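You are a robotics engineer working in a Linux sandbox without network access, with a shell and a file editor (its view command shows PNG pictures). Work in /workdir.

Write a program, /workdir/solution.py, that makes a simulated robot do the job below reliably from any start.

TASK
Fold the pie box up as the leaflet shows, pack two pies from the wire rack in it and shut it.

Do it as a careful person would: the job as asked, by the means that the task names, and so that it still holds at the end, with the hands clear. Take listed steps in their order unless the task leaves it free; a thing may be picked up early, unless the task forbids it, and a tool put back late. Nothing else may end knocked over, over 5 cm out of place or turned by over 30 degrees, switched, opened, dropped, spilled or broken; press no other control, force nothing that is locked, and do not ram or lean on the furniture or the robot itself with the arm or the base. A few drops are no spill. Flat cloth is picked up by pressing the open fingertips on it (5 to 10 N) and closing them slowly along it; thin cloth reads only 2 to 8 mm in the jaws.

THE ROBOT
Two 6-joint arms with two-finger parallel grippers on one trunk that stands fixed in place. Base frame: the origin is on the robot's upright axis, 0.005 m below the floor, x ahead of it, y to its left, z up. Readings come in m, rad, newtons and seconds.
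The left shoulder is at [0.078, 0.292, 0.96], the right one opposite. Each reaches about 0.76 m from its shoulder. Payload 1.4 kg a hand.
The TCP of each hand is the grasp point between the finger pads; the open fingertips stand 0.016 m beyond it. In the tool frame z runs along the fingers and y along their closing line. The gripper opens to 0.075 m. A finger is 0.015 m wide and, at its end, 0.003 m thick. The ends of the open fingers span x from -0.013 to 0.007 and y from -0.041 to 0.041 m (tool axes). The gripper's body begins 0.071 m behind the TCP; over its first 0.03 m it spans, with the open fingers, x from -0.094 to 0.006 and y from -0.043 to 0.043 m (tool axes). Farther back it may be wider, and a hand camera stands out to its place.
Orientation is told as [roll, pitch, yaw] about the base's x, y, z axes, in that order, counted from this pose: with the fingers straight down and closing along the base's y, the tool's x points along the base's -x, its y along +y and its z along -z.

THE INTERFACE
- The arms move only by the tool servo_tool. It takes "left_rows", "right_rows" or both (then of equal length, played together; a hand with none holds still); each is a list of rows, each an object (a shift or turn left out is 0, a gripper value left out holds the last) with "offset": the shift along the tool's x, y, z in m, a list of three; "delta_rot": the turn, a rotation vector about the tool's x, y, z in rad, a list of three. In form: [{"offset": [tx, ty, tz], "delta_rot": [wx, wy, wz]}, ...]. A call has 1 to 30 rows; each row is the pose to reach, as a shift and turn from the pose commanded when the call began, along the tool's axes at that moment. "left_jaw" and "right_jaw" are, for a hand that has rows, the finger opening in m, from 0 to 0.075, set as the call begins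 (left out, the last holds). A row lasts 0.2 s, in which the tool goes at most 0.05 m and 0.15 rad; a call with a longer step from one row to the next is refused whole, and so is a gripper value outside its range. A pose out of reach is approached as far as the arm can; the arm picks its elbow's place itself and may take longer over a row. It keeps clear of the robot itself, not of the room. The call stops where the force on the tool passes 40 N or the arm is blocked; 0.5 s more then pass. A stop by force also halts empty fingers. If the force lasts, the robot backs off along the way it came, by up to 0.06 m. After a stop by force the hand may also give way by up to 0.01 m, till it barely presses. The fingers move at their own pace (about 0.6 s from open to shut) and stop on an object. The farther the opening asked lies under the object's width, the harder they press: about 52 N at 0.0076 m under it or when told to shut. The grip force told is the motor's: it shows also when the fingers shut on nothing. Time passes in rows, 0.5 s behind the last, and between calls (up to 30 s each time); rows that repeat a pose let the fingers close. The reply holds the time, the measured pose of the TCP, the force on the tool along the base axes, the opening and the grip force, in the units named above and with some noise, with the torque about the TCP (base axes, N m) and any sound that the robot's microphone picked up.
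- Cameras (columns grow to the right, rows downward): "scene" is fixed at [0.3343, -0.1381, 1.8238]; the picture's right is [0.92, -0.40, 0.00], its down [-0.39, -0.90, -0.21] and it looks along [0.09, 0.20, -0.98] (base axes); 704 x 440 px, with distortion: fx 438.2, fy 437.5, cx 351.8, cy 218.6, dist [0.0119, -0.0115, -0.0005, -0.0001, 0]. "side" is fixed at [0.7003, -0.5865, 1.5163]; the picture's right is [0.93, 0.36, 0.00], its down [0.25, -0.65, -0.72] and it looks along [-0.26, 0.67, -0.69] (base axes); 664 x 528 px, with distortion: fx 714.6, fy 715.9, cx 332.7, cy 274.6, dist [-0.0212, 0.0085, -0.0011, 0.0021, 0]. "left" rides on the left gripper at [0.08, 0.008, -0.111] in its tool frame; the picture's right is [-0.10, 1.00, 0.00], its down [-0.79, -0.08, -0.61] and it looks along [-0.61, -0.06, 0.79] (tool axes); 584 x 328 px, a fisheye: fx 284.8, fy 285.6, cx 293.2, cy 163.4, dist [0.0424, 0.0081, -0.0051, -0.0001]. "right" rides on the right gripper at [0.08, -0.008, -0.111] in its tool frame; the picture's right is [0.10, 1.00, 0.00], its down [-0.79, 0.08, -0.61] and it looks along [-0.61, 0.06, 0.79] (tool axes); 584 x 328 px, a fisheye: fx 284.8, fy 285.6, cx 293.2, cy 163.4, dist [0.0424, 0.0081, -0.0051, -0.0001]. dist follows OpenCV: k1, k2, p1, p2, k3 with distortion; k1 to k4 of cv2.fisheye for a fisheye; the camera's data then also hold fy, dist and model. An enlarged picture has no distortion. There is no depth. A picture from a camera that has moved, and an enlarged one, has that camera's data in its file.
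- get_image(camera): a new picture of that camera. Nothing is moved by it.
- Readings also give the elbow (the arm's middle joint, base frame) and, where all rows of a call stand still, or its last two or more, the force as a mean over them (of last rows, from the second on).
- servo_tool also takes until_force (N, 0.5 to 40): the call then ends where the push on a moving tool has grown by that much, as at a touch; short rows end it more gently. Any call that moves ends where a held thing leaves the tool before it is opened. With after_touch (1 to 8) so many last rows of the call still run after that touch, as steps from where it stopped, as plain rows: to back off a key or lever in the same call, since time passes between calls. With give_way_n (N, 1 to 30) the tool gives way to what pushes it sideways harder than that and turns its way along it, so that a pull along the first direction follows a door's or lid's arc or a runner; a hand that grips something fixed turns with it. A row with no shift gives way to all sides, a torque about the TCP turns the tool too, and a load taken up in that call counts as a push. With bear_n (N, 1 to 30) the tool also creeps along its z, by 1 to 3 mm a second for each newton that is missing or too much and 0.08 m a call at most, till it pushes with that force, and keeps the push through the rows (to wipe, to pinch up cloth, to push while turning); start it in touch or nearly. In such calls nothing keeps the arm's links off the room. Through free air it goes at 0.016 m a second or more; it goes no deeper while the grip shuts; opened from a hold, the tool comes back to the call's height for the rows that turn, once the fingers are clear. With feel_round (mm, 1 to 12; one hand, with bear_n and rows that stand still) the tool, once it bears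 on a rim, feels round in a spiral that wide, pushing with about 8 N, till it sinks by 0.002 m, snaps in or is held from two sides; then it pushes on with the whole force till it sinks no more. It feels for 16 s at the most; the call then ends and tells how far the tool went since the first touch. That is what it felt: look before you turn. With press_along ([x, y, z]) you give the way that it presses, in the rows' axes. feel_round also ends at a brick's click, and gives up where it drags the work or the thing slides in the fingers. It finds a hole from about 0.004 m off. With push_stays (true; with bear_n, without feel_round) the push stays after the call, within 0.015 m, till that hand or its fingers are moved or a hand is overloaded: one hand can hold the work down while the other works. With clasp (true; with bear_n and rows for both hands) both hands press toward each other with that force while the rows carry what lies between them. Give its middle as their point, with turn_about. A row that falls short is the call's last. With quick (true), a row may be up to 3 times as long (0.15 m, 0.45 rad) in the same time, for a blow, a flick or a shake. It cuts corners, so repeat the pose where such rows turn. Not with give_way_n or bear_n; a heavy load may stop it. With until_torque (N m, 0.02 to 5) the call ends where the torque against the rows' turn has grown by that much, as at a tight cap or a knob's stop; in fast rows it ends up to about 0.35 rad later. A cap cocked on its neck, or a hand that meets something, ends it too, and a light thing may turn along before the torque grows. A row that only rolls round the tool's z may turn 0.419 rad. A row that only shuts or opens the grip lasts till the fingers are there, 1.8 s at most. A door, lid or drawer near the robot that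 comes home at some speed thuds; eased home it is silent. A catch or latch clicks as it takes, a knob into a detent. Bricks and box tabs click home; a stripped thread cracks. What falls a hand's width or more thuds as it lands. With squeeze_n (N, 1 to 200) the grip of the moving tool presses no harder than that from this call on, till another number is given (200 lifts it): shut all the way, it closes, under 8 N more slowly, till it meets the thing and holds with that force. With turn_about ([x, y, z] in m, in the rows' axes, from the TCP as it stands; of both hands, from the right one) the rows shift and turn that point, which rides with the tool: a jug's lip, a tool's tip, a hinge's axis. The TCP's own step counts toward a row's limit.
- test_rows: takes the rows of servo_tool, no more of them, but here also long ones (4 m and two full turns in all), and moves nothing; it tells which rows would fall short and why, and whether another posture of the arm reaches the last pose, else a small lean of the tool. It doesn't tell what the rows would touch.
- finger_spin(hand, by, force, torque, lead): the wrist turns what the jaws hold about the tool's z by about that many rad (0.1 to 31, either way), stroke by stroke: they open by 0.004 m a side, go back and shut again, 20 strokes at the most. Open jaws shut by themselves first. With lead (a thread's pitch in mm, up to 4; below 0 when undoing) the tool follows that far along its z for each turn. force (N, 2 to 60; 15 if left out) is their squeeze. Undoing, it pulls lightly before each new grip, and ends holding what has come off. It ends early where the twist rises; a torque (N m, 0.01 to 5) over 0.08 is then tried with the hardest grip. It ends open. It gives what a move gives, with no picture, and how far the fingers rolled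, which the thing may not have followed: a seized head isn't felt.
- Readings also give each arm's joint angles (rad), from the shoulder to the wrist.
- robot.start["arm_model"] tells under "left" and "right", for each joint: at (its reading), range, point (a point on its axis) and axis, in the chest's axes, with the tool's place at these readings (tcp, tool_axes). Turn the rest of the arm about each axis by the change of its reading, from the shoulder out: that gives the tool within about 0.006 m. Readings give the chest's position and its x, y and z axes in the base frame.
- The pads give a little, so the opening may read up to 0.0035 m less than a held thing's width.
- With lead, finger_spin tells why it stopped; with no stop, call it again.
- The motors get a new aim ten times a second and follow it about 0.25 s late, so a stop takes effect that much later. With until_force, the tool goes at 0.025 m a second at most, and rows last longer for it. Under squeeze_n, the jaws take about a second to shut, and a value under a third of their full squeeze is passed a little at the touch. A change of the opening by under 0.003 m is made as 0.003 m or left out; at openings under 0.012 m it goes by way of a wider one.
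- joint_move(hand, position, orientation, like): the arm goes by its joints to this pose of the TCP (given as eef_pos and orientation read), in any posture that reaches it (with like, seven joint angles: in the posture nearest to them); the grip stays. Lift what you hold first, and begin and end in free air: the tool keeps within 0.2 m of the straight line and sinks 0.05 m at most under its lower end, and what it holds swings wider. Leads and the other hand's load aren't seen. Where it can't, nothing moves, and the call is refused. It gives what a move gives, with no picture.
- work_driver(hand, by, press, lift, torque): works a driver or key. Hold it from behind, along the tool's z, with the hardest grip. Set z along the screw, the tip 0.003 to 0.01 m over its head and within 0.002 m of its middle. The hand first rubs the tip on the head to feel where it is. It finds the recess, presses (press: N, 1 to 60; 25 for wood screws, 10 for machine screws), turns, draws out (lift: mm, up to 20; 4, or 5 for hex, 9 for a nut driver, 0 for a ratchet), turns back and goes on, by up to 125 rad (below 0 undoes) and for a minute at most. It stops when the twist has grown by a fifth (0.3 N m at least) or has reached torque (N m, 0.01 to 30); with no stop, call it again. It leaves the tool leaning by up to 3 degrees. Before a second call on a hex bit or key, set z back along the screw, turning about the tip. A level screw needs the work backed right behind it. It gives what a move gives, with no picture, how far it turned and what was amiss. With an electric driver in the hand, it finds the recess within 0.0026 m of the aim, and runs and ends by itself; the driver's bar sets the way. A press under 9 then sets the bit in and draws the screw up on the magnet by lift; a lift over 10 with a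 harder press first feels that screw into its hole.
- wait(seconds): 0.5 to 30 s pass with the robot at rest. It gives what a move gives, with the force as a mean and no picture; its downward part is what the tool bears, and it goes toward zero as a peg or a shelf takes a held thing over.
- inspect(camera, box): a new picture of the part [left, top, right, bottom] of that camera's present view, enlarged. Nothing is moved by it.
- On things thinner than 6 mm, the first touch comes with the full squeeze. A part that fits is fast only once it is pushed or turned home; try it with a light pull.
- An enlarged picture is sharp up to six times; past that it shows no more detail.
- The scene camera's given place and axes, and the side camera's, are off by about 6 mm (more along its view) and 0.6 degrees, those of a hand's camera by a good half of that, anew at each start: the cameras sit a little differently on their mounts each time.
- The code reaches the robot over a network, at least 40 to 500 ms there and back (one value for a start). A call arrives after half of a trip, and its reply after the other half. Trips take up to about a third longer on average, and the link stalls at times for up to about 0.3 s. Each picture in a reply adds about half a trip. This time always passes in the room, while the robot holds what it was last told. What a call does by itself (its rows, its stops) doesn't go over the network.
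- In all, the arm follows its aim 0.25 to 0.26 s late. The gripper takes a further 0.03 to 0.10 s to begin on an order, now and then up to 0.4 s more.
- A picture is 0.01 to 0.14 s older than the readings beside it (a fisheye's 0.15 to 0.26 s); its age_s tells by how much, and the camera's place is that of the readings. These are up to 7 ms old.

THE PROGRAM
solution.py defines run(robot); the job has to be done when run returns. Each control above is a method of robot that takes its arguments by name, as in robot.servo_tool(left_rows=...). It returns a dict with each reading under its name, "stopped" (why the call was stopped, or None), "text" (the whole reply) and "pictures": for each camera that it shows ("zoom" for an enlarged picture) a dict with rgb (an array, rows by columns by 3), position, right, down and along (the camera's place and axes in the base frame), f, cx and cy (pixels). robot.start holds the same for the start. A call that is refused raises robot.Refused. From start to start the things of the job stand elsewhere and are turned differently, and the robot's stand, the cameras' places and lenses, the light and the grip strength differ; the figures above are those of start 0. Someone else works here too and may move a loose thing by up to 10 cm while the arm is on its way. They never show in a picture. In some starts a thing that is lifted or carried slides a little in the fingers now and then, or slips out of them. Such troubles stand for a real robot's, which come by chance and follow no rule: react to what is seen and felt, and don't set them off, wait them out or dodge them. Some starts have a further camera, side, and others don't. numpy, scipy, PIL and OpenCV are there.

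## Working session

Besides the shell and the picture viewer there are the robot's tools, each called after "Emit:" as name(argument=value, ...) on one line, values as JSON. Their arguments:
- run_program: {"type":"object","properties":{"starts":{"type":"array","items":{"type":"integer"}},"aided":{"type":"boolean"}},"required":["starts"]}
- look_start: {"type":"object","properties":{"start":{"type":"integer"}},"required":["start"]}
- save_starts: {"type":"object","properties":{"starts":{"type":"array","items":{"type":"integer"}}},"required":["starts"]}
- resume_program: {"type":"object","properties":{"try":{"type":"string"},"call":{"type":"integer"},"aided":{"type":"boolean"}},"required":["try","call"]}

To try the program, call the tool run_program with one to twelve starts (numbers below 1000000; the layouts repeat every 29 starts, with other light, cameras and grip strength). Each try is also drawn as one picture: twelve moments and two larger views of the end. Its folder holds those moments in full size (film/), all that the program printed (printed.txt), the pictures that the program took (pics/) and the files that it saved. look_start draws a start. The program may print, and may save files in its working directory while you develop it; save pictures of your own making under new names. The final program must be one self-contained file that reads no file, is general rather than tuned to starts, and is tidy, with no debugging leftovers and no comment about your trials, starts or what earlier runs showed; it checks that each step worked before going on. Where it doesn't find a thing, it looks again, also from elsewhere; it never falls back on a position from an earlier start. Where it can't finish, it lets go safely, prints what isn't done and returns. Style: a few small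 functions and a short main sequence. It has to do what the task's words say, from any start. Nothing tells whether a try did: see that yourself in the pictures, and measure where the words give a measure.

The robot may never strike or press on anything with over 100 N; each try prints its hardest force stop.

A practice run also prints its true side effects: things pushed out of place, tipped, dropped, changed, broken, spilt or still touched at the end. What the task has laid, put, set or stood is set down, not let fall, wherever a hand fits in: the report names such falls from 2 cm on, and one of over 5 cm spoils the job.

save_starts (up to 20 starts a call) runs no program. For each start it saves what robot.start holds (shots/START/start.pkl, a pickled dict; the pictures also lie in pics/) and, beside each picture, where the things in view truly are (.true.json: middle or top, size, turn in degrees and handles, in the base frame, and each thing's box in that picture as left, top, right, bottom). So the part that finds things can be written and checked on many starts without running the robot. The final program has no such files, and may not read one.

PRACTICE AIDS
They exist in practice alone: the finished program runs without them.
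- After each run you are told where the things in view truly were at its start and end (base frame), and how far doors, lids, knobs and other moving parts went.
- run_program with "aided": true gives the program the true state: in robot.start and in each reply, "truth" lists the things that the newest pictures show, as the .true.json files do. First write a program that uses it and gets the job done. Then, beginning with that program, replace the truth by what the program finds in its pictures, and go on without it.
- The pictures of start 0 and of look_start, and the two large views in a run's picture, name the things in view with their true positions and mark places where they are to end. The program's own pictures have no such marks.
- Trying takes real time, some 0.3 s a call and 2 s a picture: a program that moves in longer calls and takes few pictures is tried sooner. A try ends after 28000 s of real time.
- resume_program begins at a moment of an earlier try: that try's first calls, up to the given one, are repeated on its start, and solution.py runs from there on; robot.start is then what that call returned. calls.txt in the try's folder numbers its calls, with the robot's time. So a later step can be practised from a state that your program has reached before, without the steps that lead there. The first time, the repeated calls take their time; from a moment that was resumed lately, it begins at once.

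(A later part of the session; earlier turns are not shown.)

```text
truly, parts that move: pie box left front ear turns from 90 (shut) to 0 (open) degrees: -0 at the start, -46.5 to 159.8 on the way, 89.6 at the end; pie box left side turns from 90 (shut) to 0 (open) degrees: 0 at the start, 0 to 151.2 on the way, 89.8 at the end; pie box front wall turns from 90 (shut) to 0 (open) degrees: -0 at the start, -2 to 90.6 on the way, 89.5 at the end; pie box wall top turns from 90 (shut) to 0 (open) degrees: -0 at the start, -0.2 to 98.5 on the way, 92.5 at the end; pie box left back ear turns from 90 (shut) to 0 (open) degrees: 0 at the start, -46.4 to 159.8 on the way, 89.5 at the end; pie box inner wall turns from 90 (shut) to 0 (open) degrees: -0 at the start, -0 to 107.7 on the way, 86.7 at the end; pie box back wall turns from 90 (shut) to 0 (open) degrees: -0 at the start, -1.5 to 90.5 on the way, 87.7 at the end; pie box right front ear turns from 90 (shut) to 0 (open) degrees: -0 at the start, -24.5 to 159.9 on the way, 89.6 at the end
Done: finding the things.
Done: folding up the sides.
Done: folding in the ears.
Done: closing the front wall.
Done: folding the back wall, wings and flap.
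Done: packing the pies.
Done: shutting the lid.
Done: putting the rack back if it was pulled.

start 215: the program ran to its end; ended at 2275 s after 1062 calls; force stops 0; side effects: none; picture: runs/100_start215/film.png
truly, at the start (base frame, m): pie box middle [0.376, 0.159, 0.736], turned 4.0 degrees; pie middle [0.391, -0.166, 0.763], turned -136.0 degrees; pie box inside top [0.376, 0.16, 0.737], turned 4.0 degrees; pie middle [0.458, -0.11, 0.763], turned -143.0 degrees; pie box left side middle [0.269, 0.152, 0.736], turned to 0.0 degrees (shut 90.0, open 0.0); napkin middle [0.502, -0.394, 0.755], its own corners [[0.451, -0.421, 0.737], [0.522, -0.483, 0.74], [0.566, -0.444, 0.738], [0.491, -0.267, 0.737]], 28% lying open; pie box left back ear middle [0.263, 0.246, 0.736], turned to 0.0 degrees (shut 90.0, open 0.0); pie box left front ear middle [0.275, 0.057, 0.736], turned to -0.0 degrees (shut 90.0, open 0.0); pie box back wall middle [0.37, 0.253, 0.736], turned to -0.0 degrees (shut 90.0, open 0.0); pie box front wall middle [0.382, 0.064, 0.736], turned to -0.0 degrees (shut 90.0, open 0.0); pie box wall top middle [0.384, 0.035, 0.736], turned to -0.0 degrees (shut 90.0, open 0.0); pie box left lid wing middle [0.268, 0.339, 0.736], turned to 0.0 degrees (shut 90.0, open 0.0); pie box inner wall middle [0.386, 0.007, 0.736], turned to -0.0 degrees (shut 90.0, open 0.0); pie box lid middle [0.364, 0.343, 0.736], turned to -0.0 degrees (shut 90.0, open 0.0); pie box right side middle [0.483, 0.166, 0.736], turned to -0.0 degrees (shut 90.0, open 0.0); pie box right back ear middle [0.477, 0.26, 0.736], turned to 0.0 degrees (shut 90.0, open 0.0)
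truly, at the end (base frame, m): pie box middle [0.43, 0.065, 0.736], turned 25.0 degrees; pie middle [0.455, 0.089, 0.751], turned -154.0 degrees; pie box inside top [0.429, 0.066, 0.737], turned 25.0 degrees; pie middle [0.397, 0.053, 0.751], turned -155.0 degrees; napkin middle [0.502, -0.394, 0.755], its own corners [[0.451, -0.421, 0.737], [0.522, -0.483, 0.74], [0.566, -0.444, 0.738], [0.491, -0.267, 0.737]], 28% lying open; wire rack middle [0.425, -0.138, 0.742], turned 130.0 degrees
truly, parts that move: pie box left side turns from 90 (shut) to 0 (open) degrees: 0 at the start, 0 to 147.6 on the way, 89.8 at the end; pie box left back ear turns from 90 (shut) to 0 (open) degrees: 0 at the start, -31.7 to 159.7 on the way, 89.5 at the end; pie box left front ear turns from 90 (shut) to 0 (open) degrees: -0 at the start, -31.8 to 159.4 on the way, 89.6 at the end; pie box back wall turns from 90 (shut) to 0 (open) degrees: -0 at the start, -3 to 90.5 on the way, 87.8 at the end; pie box front wall turns from 90 (shut) to 0 (open) degrees: -0 at the start, -0.2 to 90.6 on the way, 89.4 at the end; pie box wall top turns from 90 (shut) to 0 (open) degrees: -0 at the start, -0.2 to 98.4 on the way, 90 at the end; pie box left lid wing turns from 90 (shut) to 0 (open) degrees: 0 at the start, 0 to 152.5 on the way, 90.3 at the end; pie box inner wall turns from 90 (shut) to 0 (open) degrees: -0 at the start, -0 to 107.6 on the way, 89.2 at the end
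Done: finding the things.
Done: folding up the sides.
Done: folding in the ears.
Done: closing the front wall.
Done: folding the back wall, wings and flap.
Done: packing the pies.
Done: shutting the lid.
Done: putting the rack back if it was pulled.

start 217: the program ran to its end; ended at 2167 s after 1017 calls; force stops 0; side effects: none; picture: runs/100_start217/film.png
truly, at the start (base frame, m): pie box middle [0.513, 0.131, 0.734], turned 11.0 degrees; pie middle [0.514, -0.116, 0.76], turned 8.0 degrees; pie box inside top [0.513, 0.132, 0.735], turned 11.0 degrees; pie middle [0.426, -0.122, 0.76], turned 1.0 degrees; pie box left back ear middle [0.391, 0.204, 0.734], turned to 0.0 degrees (shut 90.0, open 0.0); pie box left side middle [0.408, 0.111, 0.734], turned to 0.0 degrees (shut 90.0, open 0.0); pie box left lid wing middle [0.385, 0.297, 0.734], turned to 0.0 degrees (shut 90.0, open 0.0); pie box back wall middle [0.496, 0.224, 0.734], turned to -0.0 degrees (shut 90.0, open 0.0); pie box lid middle [0.48, 0.312, 0.734], turned to -0.0 degrees (shut 90.0, open 0.0); pie box left front ear middle [0.426, 0.018, 0.734], turned to -0.0 degrees (shut 90.0, open 0.0); pie box front wall middle [0.531, 0.037, 0.734], turned to -0.0 degrees (shut 90.0, open 0.0); pie box lid flap middle [0.464, 0.395, 0.734], turned to 0.0 degrees (shut 90.0, open 0.0); pie box wall top middle [0.536, 0.009, 0.734], turned to -0.0 degrees (shut 90.0, open 0.0); pie box right back ear middle [0.601, 0.243, 0.734], turned to 0.0 degrees (shut 90.0, open 0.0); pie box right lid wing middle [0.574, 0.332, 0.734], turned to 0.0 degrees (shut 90.0, open 0.0); pie box right side middle [0.619, 0.15, 0.734], turned to -0.0 degrees (shut 90.0, open 0.0)
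truly, at the end (base frame, m): pie box middle [0.45, 0.101, 0.734], turned 26.0 degrees; pie middle [0.477, 0.121, 0.749], turned 26.0 degrees; pie box inside top [0.449, 0.103, 0.735], turned 26.0 degrees; pie middle [0.419, 0.088, 0.749], turned 27.0 degrees; teal t-shirt middle [0.348, 0.823, 0.756], its own corners (two of the hem, then the upper outer ends) [[0.266, 0.783, 0.734], [0.349, 0.742, 0.747], [0.423, 0.75, 0.743], [0.29, 0.913, 0.733]], the middle of its top edge [0.46, 0.816, 0.746], 24% lying open; napkin middle [0.616, -0.364, 0.753], its own corners [[0.571, -0.4, 0.735], [0.653, -0.447, 0.738], [0.688, -0.399, 0.736], [0.58, -0.241, 0.735]], 28% lying open
truly, parts that move: pie box left back ear turns from 90 (shut) to 0 (open) degrees: 0 at the start, -28.9 to 159.3 on the way, 89.5 at the end; pie box left side turns from 90 (shut) to 0 (open) degrees: 0 at the start, 0 to 149 on the way, 89.8 at the end; pie box left lid wing turns from 90 (shut) to 0 (open) degrees: 0 at the start, 0 to 148.4 on the way, 88.3 at the end; pie box back wall turns from 90 (shut) to 0 (open) degrees: -0 at the start, -3.4 to 90.5 on the way, 87.7 at the end; pie box lid turns from 90 (shut) to 0 (open) degrees: -0 at the start, -3.3 to 95.2 on the way, 95.2 at the end; pie box left front ear turns from 90 (shut) to 0 (open) degrees: -0 at the start, -28.7 to 159.7 on the way, 89.6 at the end; pie box front wall turns from 90 (shut) to 0 (open) degrees: -0 at the start, -0.3 to 90.6 on the way, 89.4 at the end; pie box lid flap turns from 90 (shut) to 0 (open) degrees: 0 at the start, -7.9 to 108 on the way, 84.5 at the end
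Done: finding the things.
Done: folding up the sides.
Done: folding in the ears.
Done: closing the front wall.
Done: folding the back wall, wings and flap.
Done: packing the pies.
Done: shutting the lid.
Done: putting the rack back if it was pulled.

start 221: the program ran to its end; ended at 2371 s after 1039 calls; force stops 0; side effects: none; picture: runs/100_start221/film.png
truly, at the start (base frame, m): pie box middle [0.447, 0.084, 0.727], turned 57.0 degrees; pie middle [0.64, -0.219, 0.755], turned 7.0 degrees; pie box inside top [0.446, 0.085, 0.729], turned 57.0 degrees; pie middle [0.552, -0.224, 0.754], turned 0.0 degrees; pie box left back ear middle [0.31, 0.046, 0.727], turned to 0.0 degrees (shut 90.0, open 0.0); pie box back wall middle [0.368, 0.136, 0.727], turned to -0.0 degrees (shut 90.0, open 0.0); pie box left lid wing middle [0.238, 0.106, 0.727], turned to 0.0 degrees (shut 90.0, open 0.0); pie box left side middle [0.389, -0.006, 0.727], turned to 0.0 degrees (shut 90.0, open 0.0); pie box lid middle [0.293, 0.185, 0.727], turned to 0.0 degrees (shut 90.0, open 0.0); pie box right back ear middle [0.427, 0.225, 0.727], turned to 0.0 degrees (shut 90.0, open 0.0); pie box lid flap middle [0.222, 0.231, 0.727], turned to 0.0 degrees (shut 90.0, open 0.0); pie box right lid wing middle [0.343, 0.267, 0.727], turned to 0.0 degrees (shut 90.0, open 0.0); pie box left front ear middle [0.468, -0.058, 0.727], turned to -0.0 degrees (shut 90.0, open 0.0); pie box right side middle [0.506, 0.173, 0.727], turned to -0.0 degrees (shut 90.0, open 0.0); pie box front wall middle [0.527, 0.032, 0.727], turned to -0.0 degrees (shut 90.0, open 0.0); pie box wall top middle [0.551, 0.016, 0.727], turned to -0.0 degrees (shut 90.0, open 0.0)
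truly, at the end (base frame, m): pie box middle [0.406, 0.024, 0.727], turned 17.0 degrees; pie middle [0.372, 0.019, 0.742], turned 17.0 degrees; pie box inside top [0.406, 0.026, 0.729], turned 17.0 degrees; pie middle [0.436, 0.039, 0.742], turned 17.0 degrees; teal t-shirt middle [0.063, 0.589, 0.749], its own corners (two of the hem, then the upper outer ends) [[0.006, 0.518, 0.727], [0.097, 0.516, 0.741], [0.161, 0.555, 0.736], [-0.028, 0.646, 0.727]], the middle of its top edge [0.167, 0.631, 0.74], 24% lying open
truly, parts that move: pie box left back ear turns from 90 (shut) to 0 (open) degrees: 0 at the start, -23.5 to 159.7 on the way, 89.5 at the end; pie box back wall turns from 90 (shut) to 0 (open) degrees: -0 at the start, -3.5 to 90.5 on the way, 87.7 at the end; pie box left lid wing turns from 90 (shut) to 0 (open) degrees: 0 at the start, 0 to 153.9 on the way, 91.5 at the end; pie box left side turns from 90 (shut) to 0 (open) degrees: 0 at the start, 0 to 144.6 on the way, 89.6 at the end; pie box lid turns from 90 (shut) to 0 (open) degrees: 0 at the start, -4.2 to 94.4 on the way, 94.4 at the end; pie box right back ear turns from 90 (shut) to 0 (open) degrees: 0 at the start, -20.9 to 158.8 on the way, 89.5 at the end; pie box lid flap turns from 90 (shut) to 0 (open) degrees: 0 at the start, -19.4 to 107 on the way, 85.3 at the end; pie box right lid wing turns from 90 (shut) to 0 (open) degrees: 0 at the start, 0 to 155 on the way, 92.2 at the end
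Done: finding the things.
Done: folding up the sides.
Done: folding in the ears.
Done: closing the front wall.
Done: folding the back wall, wings and flap.
Done: packing the pies.
Done: shutting the lid.
Done: putting the rack back if it was pulled.

start 222: the program ran to its end; ended at 3111 s after 1283 calls; force stops 1, the hardest at 40 N; side effects: none; picture: runs/100_start222/film.png
truly, at the start (base frame, m): pie box middle [0.328, 0.139, 0.727], turned 10.0 degrees; pie middle [0.432, -0.056, 0.754], turned -66.0 degrees; pie box inside top [0.327, 0.14, 0.728], turned 10.0 degrees; pie middle [0.472, -0.135, 0.754], turned -59.0 degrees; pie box back wall middle [0.311, 0.232, 0.727], turned to -0.0 degrees (shut 90.0, open 0.0); pie box right back ear middle [0.417, 0.25, 0.727], turned to 0.0 degrees (shut 90.0, open 0.0); pie box right side middle [0.433, 0.157, 0.727], turned to -0.0 degrees (shut 90.0, open 0.0); pie box lid middle [0.296, 0.32, 0.727], turned to -0.0 degrees (shut 90.0, open 0.0); pie box left back ear middle [0.206, 0.213, 0.727], turned to 0.0 degrees (shut 90.0, open 0.0); pie box right lid wing middle [0.39, 0.34, 0.727], turned to 0.0 degrees (shut 90.0, open 0.0); pie box left side middle [0.222, 0.12, 0.727], turned to 0.0 degrees (shut 90.0, open 0.0); pie box front wall middle [0.344, 0.045, 0.727], turned to -0.0 degrees (shut 90.0, open 0.0); pie box left lid wing middle [0.2, 0.306, 0.727], turned to 0.0 degrees (shut 90.0, open 0.0); pie box right front ear middle [0.449, 0.063, 0.727], turned to -0.0 degrees (shut 90.0, open 0.0); pie box wall top middle [0.349, 0.017, 0.727], turned to -0.0 degrees (shut 90.0, open 0.0); pie box lid flap middle [0.281, 0.404, 0.727], turned to 0.0 degrees (shut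 90.0, open 0.0)
truly, at the end (base frame, m): pie box middle [0.389, 0.149, 0.727], turned 4.0 degrees; pie middle [0.424, 0.159, 0.742], turned 5.0 degrees; pie box inside top [0.389, 0.151, 0.728], turned 4.0 degrees; pie middle [0.354, 0.151, 0.742], turned 5.0 degrees; pie box left back ear middle [0.331, 0.211, 0.753], turned to 89.5 degrees (shut 90.0, open 0.0); pie box back wall middle [0.384, 0.219, 0.753], turned to 87.7 degrees (shut 90.0, open 0.0); teal t-shirt middle [0.036, 0.783, 0.749], its own corners (two of the hem, then the upper outer ends) [[-0.027, 0.717, 0.727], [0.065, 0.707, 0.74], [0.131, 0.741, 0.736], [-0.05, 0.847, 0.726]], the middle of its top edge [0.143, 0.816, 0.739], 24% lying open; pie box right back ear middle [0.437, 0.219, 0.753], turned to 89.5 degrees (shut 90.0, open 0.0); pie box left lid wing middle [0.312, 0.148, 0.755], turned to 90.3 degrees (shut 90.0, open 0.0); pie box left side middle [0.308, 0.143, 0.753], turned to 89.8 degrees (shut 90.0, open 0.0); pie box lid middle [0.389, 0.156, 0.775], turned to 95.2 degrees (shut 90.0, open 0.0)
truly, parts that move: pie box back wall turns from 90 (shut) to 0 (open) degrees: -0 at the start, -2.6 to 90.5 on the way, 87.7 at the end; pie box right back ear turns from 90 (shut) to 0 (open) degrees: 0 at the start, -21.1 to 159.6 on the way, 89.5 at the end; pie box right side turns from 90 (shut) to 0 (open) degrees: -0 at the start, -0 to 143.8 on the way, 89.8 at the end; pie box lid turns from 90 (shut) to 0 (open) degrees: -0 at the start, -4.6 to 95.3 on the way, 95.2 at the end; pie box left back ear turns from 90 (shut) to 0 (open) degrees: 0 at the start, -27.9 to 159.5 on the way, 89.5 at the end; pie box right lid wing turns from 90 (shut) to 0 (open) degrees: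 0 at the start, 0 to 153.9 on the way, 89.9 at the end; pie box left side turns from 90 (shut) to 0 (open) degrees: 0 at the start, 0 to 146.6 on the way, 89.8 at the end; pie box front wall turns from 90 (shut) to 0 (open) degrees: -0 at the start, -1.5 to 90.7 on the way, 89.4 at the end
Done: finding the things.
Broke off a step (crease): stopped in row 1 (left hand): the force on the tool passed its limit at 40 N (the readings are from after the stop); the commanded pose is now the measured one.
Done: folding up the sides.
Done: folding in the ears.
Done: closing the front wall.
Broke off a step (fold in): out of reach.
Done: folding the back wall, wings and flap.
Done: packing the pies.
Done: shutting the lid.
Done: putting the rack back if it was pulled.

start 223: the program ran to its end; ended at 2577 s after 1234 calls; force stops 1, the hardest at 42 N; side effects: none; picture: runs/100_start223/film.png
truly, at the start (base frame, m): pie box middle [0.444, 0.188, 0.734], turned -23.0 degrees; pie middle [0.373, -0.067, 0.76], turned 104.0 degrees; pie box inside top [0.445, 0.19, 0.736], turned -23.0 degrees; pie middle [0.387, -0.153, 0.76], turned 97.0 degrees; wire rack middle [0.38, -0.11, 0.74], turned 10.0 degrees; pie box left side middle [0.345, 0.23, 0.734], turned to 0.0 degrees (shut 90.0, open 0.0); pie box left front ear middle [0.309, 0.142, 0.734], turned to -0.0 degrees (shut 90.0, open 0.0); pie box left back ear middle [0.382, 0.317, 0.734], turned to 0.0 degrees (shut 90.0, open 0.0); pie box front wall middle [0.407, 0.101, 0.734], turned to -0.0 degrees (shut 90.0, open 0.0); pie box inner wall middle [0.385, 0.048, 0.734], turned to -0.0 degrees (shut 90.0, open 0.0); pie box back wall middle [0.481, 0.276, 0.734], turned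 to -0.0 degrees (shut 90.0, open 0.0); pie box wall top middle [0.396, 0.074, 0.734], turned to -0.0 degrees (shut 90.0, open 0.0); pie box left lid wing middle [0.428, 0.398, 0.734], turned to 0.0 degrees (shut 90.0, open 0.0); pie box right side middle [0.543, 0.147, 0.734], turned to -0.0 degrees (shut 90.0, open 0.0); pie box lid middle [0.516, 0.358, 0.734], turned to -0.0 degrees (shut 90.0, open 0.0); pie box right front ear middle [0.506, 0.059, 0.734], turned to -0.0 degrees (shut 90.0, open 0.0)
truly, at the end (base frame, m): pie box middle [0.494, 0.097, 0.734], turned 25.0 degrees; pie box inside top [0.493, 0.099, 0.736], turned 25.0 degrees; pie middle [0.461, 0.088, 0.749], turned -156.0 degrees; napkin middle [0.524, -0.368, 0.754], its own corners [[0.476, -0.399, 0.735], [0.552, -0.455, 0.739], [0.592, -0.411, 0.737], [0.502, -0.242, 0.735]], 28% lying open; teal t-shirt middle [0.388, 0.841, 0.756], its own corners (two of the hem, then the upper outer ends) [[0.303, 0.81, 0.734], [0.38, 0.761, 0.748], [0.455, 0.761, 0.744], [0.341, 0.937, 0.734]], the middle of its top edge [0.499, 0.822, 0.747], 24% lying open; wire rack middle [0.38, -0.11, 0.74], turned 10.0 degrees
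truly, parts that move: pie box left side turns from 90 (shut) to 0 (open) degrees: 0 at the start, 0 to 145 on the way, 89.8 at the end; pie box left front ear turns from 90 (shut) to 0 (open) degrees: -0 at the start, -24.4 to 159.4 on the way, 89.6 at the end; pie box left back ear turns from 90 (shut) to 0 (open) degrees: 0 at the start, -24.3 to 159.5 on the way, 89.6 at the end; pie box front wall turns from 90 (shut) to 0 (open) degrees: -0 at the start, -1.3 to 90.8 on the way, 89.4 at the end; pie box inner wall turns from 90 (shut) to 0 (open) degrees: -0 at the start, -0 to 105.9 on the way, 90 at the end; pie box back wall turns from 90 (shut) to 0 (open) degrees: -0 at the start, -1 to 90.5 on the way, 87.7 at the end; pie box wall top turns from 90 (shut) to 0 (open) degrees: -0 at the start, -0.2 to 97.5 on the way, 89.2 at the end; pie box left lid wing turns from 90 (shut) to 0 (open) degrees: 0 at the start, 0 to 152.8 on the way, 90.6 at the end
Done: finding the things.
Broke off a step (crease): stopped in row 1 (left hand): the force on the tool passed its limit at 42 N (the readings are from after the stop); the commanded pose is now the measured one.
Done: folding up the sides.
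Done: folding in the ears.
Done: closing the front wall.
Done: folding the back wall, wings and flap.
Done: packing the pies.
Done: shutting the lid.
Done: putting the rack back if it was pulled.
```

```bash
cd /workdir && python3 ends.py 100; cat ends.py; for s in 207 212 214 223; do echo $s; ls runs/100_start$s/pics | grep -v json | tail -16 | tr '\n' ' '; echo; done
```

```text
# ends.py RUN: last enlarged scene picture of the box of each start -> v/ends.jpg
import sys,glob,cv2,numpy as np
I=[]
for d in sorted(glob.glob('runs/%s_start*'%sys.argv[1])):
    P=sorted(glob.glob(d+'/pics/*.png'),key=lambda f:int(f.split('/')[-1].split('_')[0]))
    k=max([i for i in range(len(P)-2) if P[i].endswith("zoom.png") and P[i+1].endswith("left.png") and P[i+2].endswith("right.png")] or [-3])
    R=[]
    for j in (0,2):
        im=cv2.imread(P[k+j])
        if j: im=im[:200,140:440]
        s=min(300/im.shape[1],230/im.shape[0]);im=cv2.resize(im,None,fx=s,fy=s,interpolation=cv2.INTER_AREA)
        R.append(cv2.copyMakeBorder(im,0,230-im.shape[0],0,300-im.shape[1],0))
    im=np.hstack(R);cv2.putText(im,d.split('start')[1],(3,15),0,.5,(0,255,255),1);I.append(im)
I+=[0*I[0]]*(-len(I)%3)
cv2.imwrite('v/ends.jpg',np.vstack([np.hstack(I[i:i+3]) for i in range(0,len(I),3)]))
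207
933_right.png 951_zoom.png 952_left.png 953_right.png 957_zoom.png 958_right.png 974_zoom.png 975_left.png 976_right.png 980_zoom.png 981_right.png 990_zoom.png 991_left.png 992_right.png 996_zoom.png 997_right.png 
212
931_left.png 942_zoom.png 943_left.png 944_right.png 948_zoom.png 949_right.png 965_zoom.png 966_left.png 967_right.png 971_zoom.png 972_right.png 989_zoom.png 990_left.png 991_right.png 994_zoom.png 995_right.png 
214
934_right.png 950_zoom.png 951_left.png 952_right.png 955_zoom.png 956_left.png 965_zoom.png 966_left.png 967_right.png 972_zoom.png 973_right.png 989_zoom.png 990_left.png 991_right.png 994_zoom.png 995_left.png 
223
941_zoom.png 942_left.png 958_zoom.png 959_left.png 960_right.png 963_zoom.png 964_left.png 975_zoom.png 976_left.png 977_right.png 980_zoom.png 981_left.png 994_zoom.png 995_left.png 996_right.png 999_zoom.png 
```

View /workdir/v/ends.jpg

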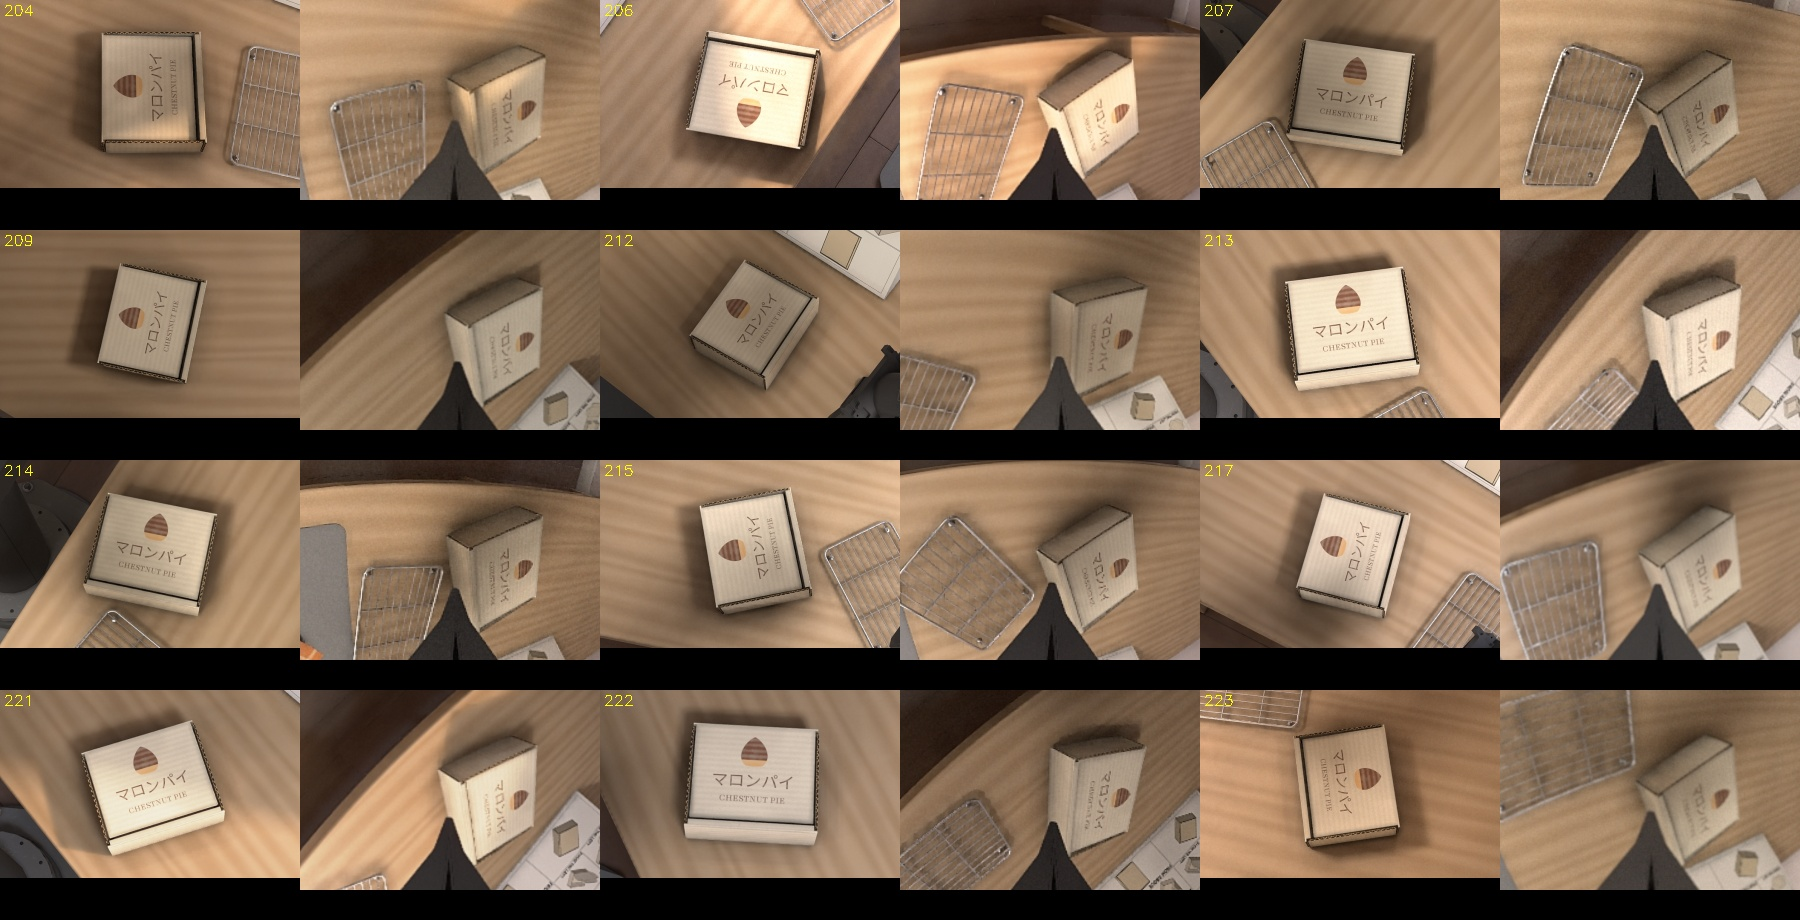

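```bash
cd /workdir && cat > inside.py <<'E'
import sys,glob,cv2,numpy as np
I=[]
for d in sorted(glob.glob('runs/%s_start*'%sys.argv[1])):
    P=sorted(glob.glob(d+'/pics/*.png'),key=lambda f:int(f.split('/')[-1].split('_')[0]))
    K=[i for i in range(len(P)-2) if P[i].endswith("zoom.png") and P[i+1].endswith("left.png") and P[i+2].endswith("right.png")]
    k=K[-2]
    im=cv2.imread(P[k]);s=min(440/im.shape[1],300/im.shape[0]);im=cv2.resize(im,None,fx=s,fy=s,interpolation=cv2.INTER_AREA)
    im=cv2.copyMakeBorder(im,0,300-im.shape[0],0,440-im.shape[1],0)
    cv2.putText(im,d.split('start')[1]+' '+P[k].split('/')[-1],(3,15),0,.5,(0,255,255),1);I.append(im)
cv2.imwrite('v/inside.jpg',np.vstack([np.hstack(I[i:i+4]) for i in range(0,len(I),4)]))
E
python3 inside.py 100; for s in 222 223; do echo == $s; grep -n -i "stop\|limit" runs/100_start$s/calls.txt | cut -c1-300 | head; done; head -3 runs/100_start222/calls.txt | cut -c1-300; grep -l "left the tool" runs/100_start*/calls.txt; grep -c -i "thud" runs/100_start*/calls.txt
```

```text
== 222
== 223
1 1.1 s servo_tool
2 4.6 s servo_tool
3 5.0 s get_image
runs/100_start204/calls.txt:0
runs/100_start206/calls.txt:0
runs/100_start207/calls.txt:0
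runs/100_start209/calls.txt:0
runs/100_start212/calls.txt:0
runs/100_start213/calls.txt:0
runs/100_start214/calls.txt:0
runs/100_start215/calls.txt:0
runs/100_start217/calls.txt:0
runs/100_start221/calls.txt:0
runs/100_start222/calls.txt:0
runs/100_start223/calls.txt:0
```

View /workdir/v/inside.jpg

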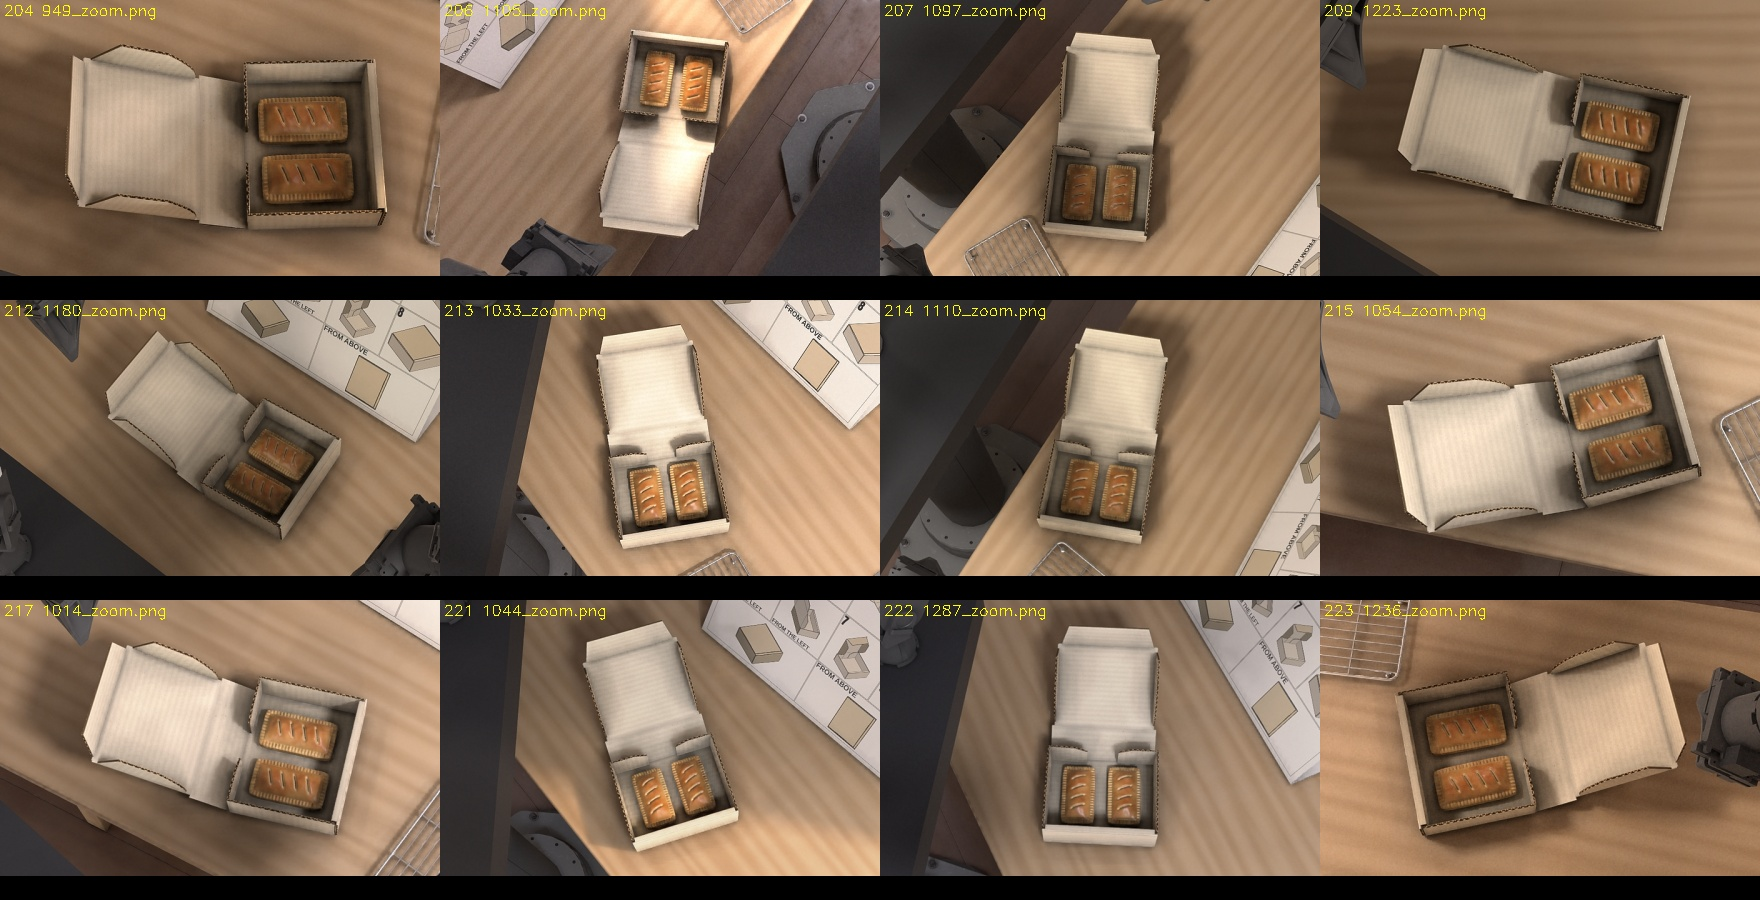

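```bash
cd /workdir && cmp solution.py old/solution_099.py && echo "solution.py is the tested build"; grep -n "open(\|truth\|pickle\|imwrite\|\.save" solution.py
```

```text
solution.py is the tested build
```

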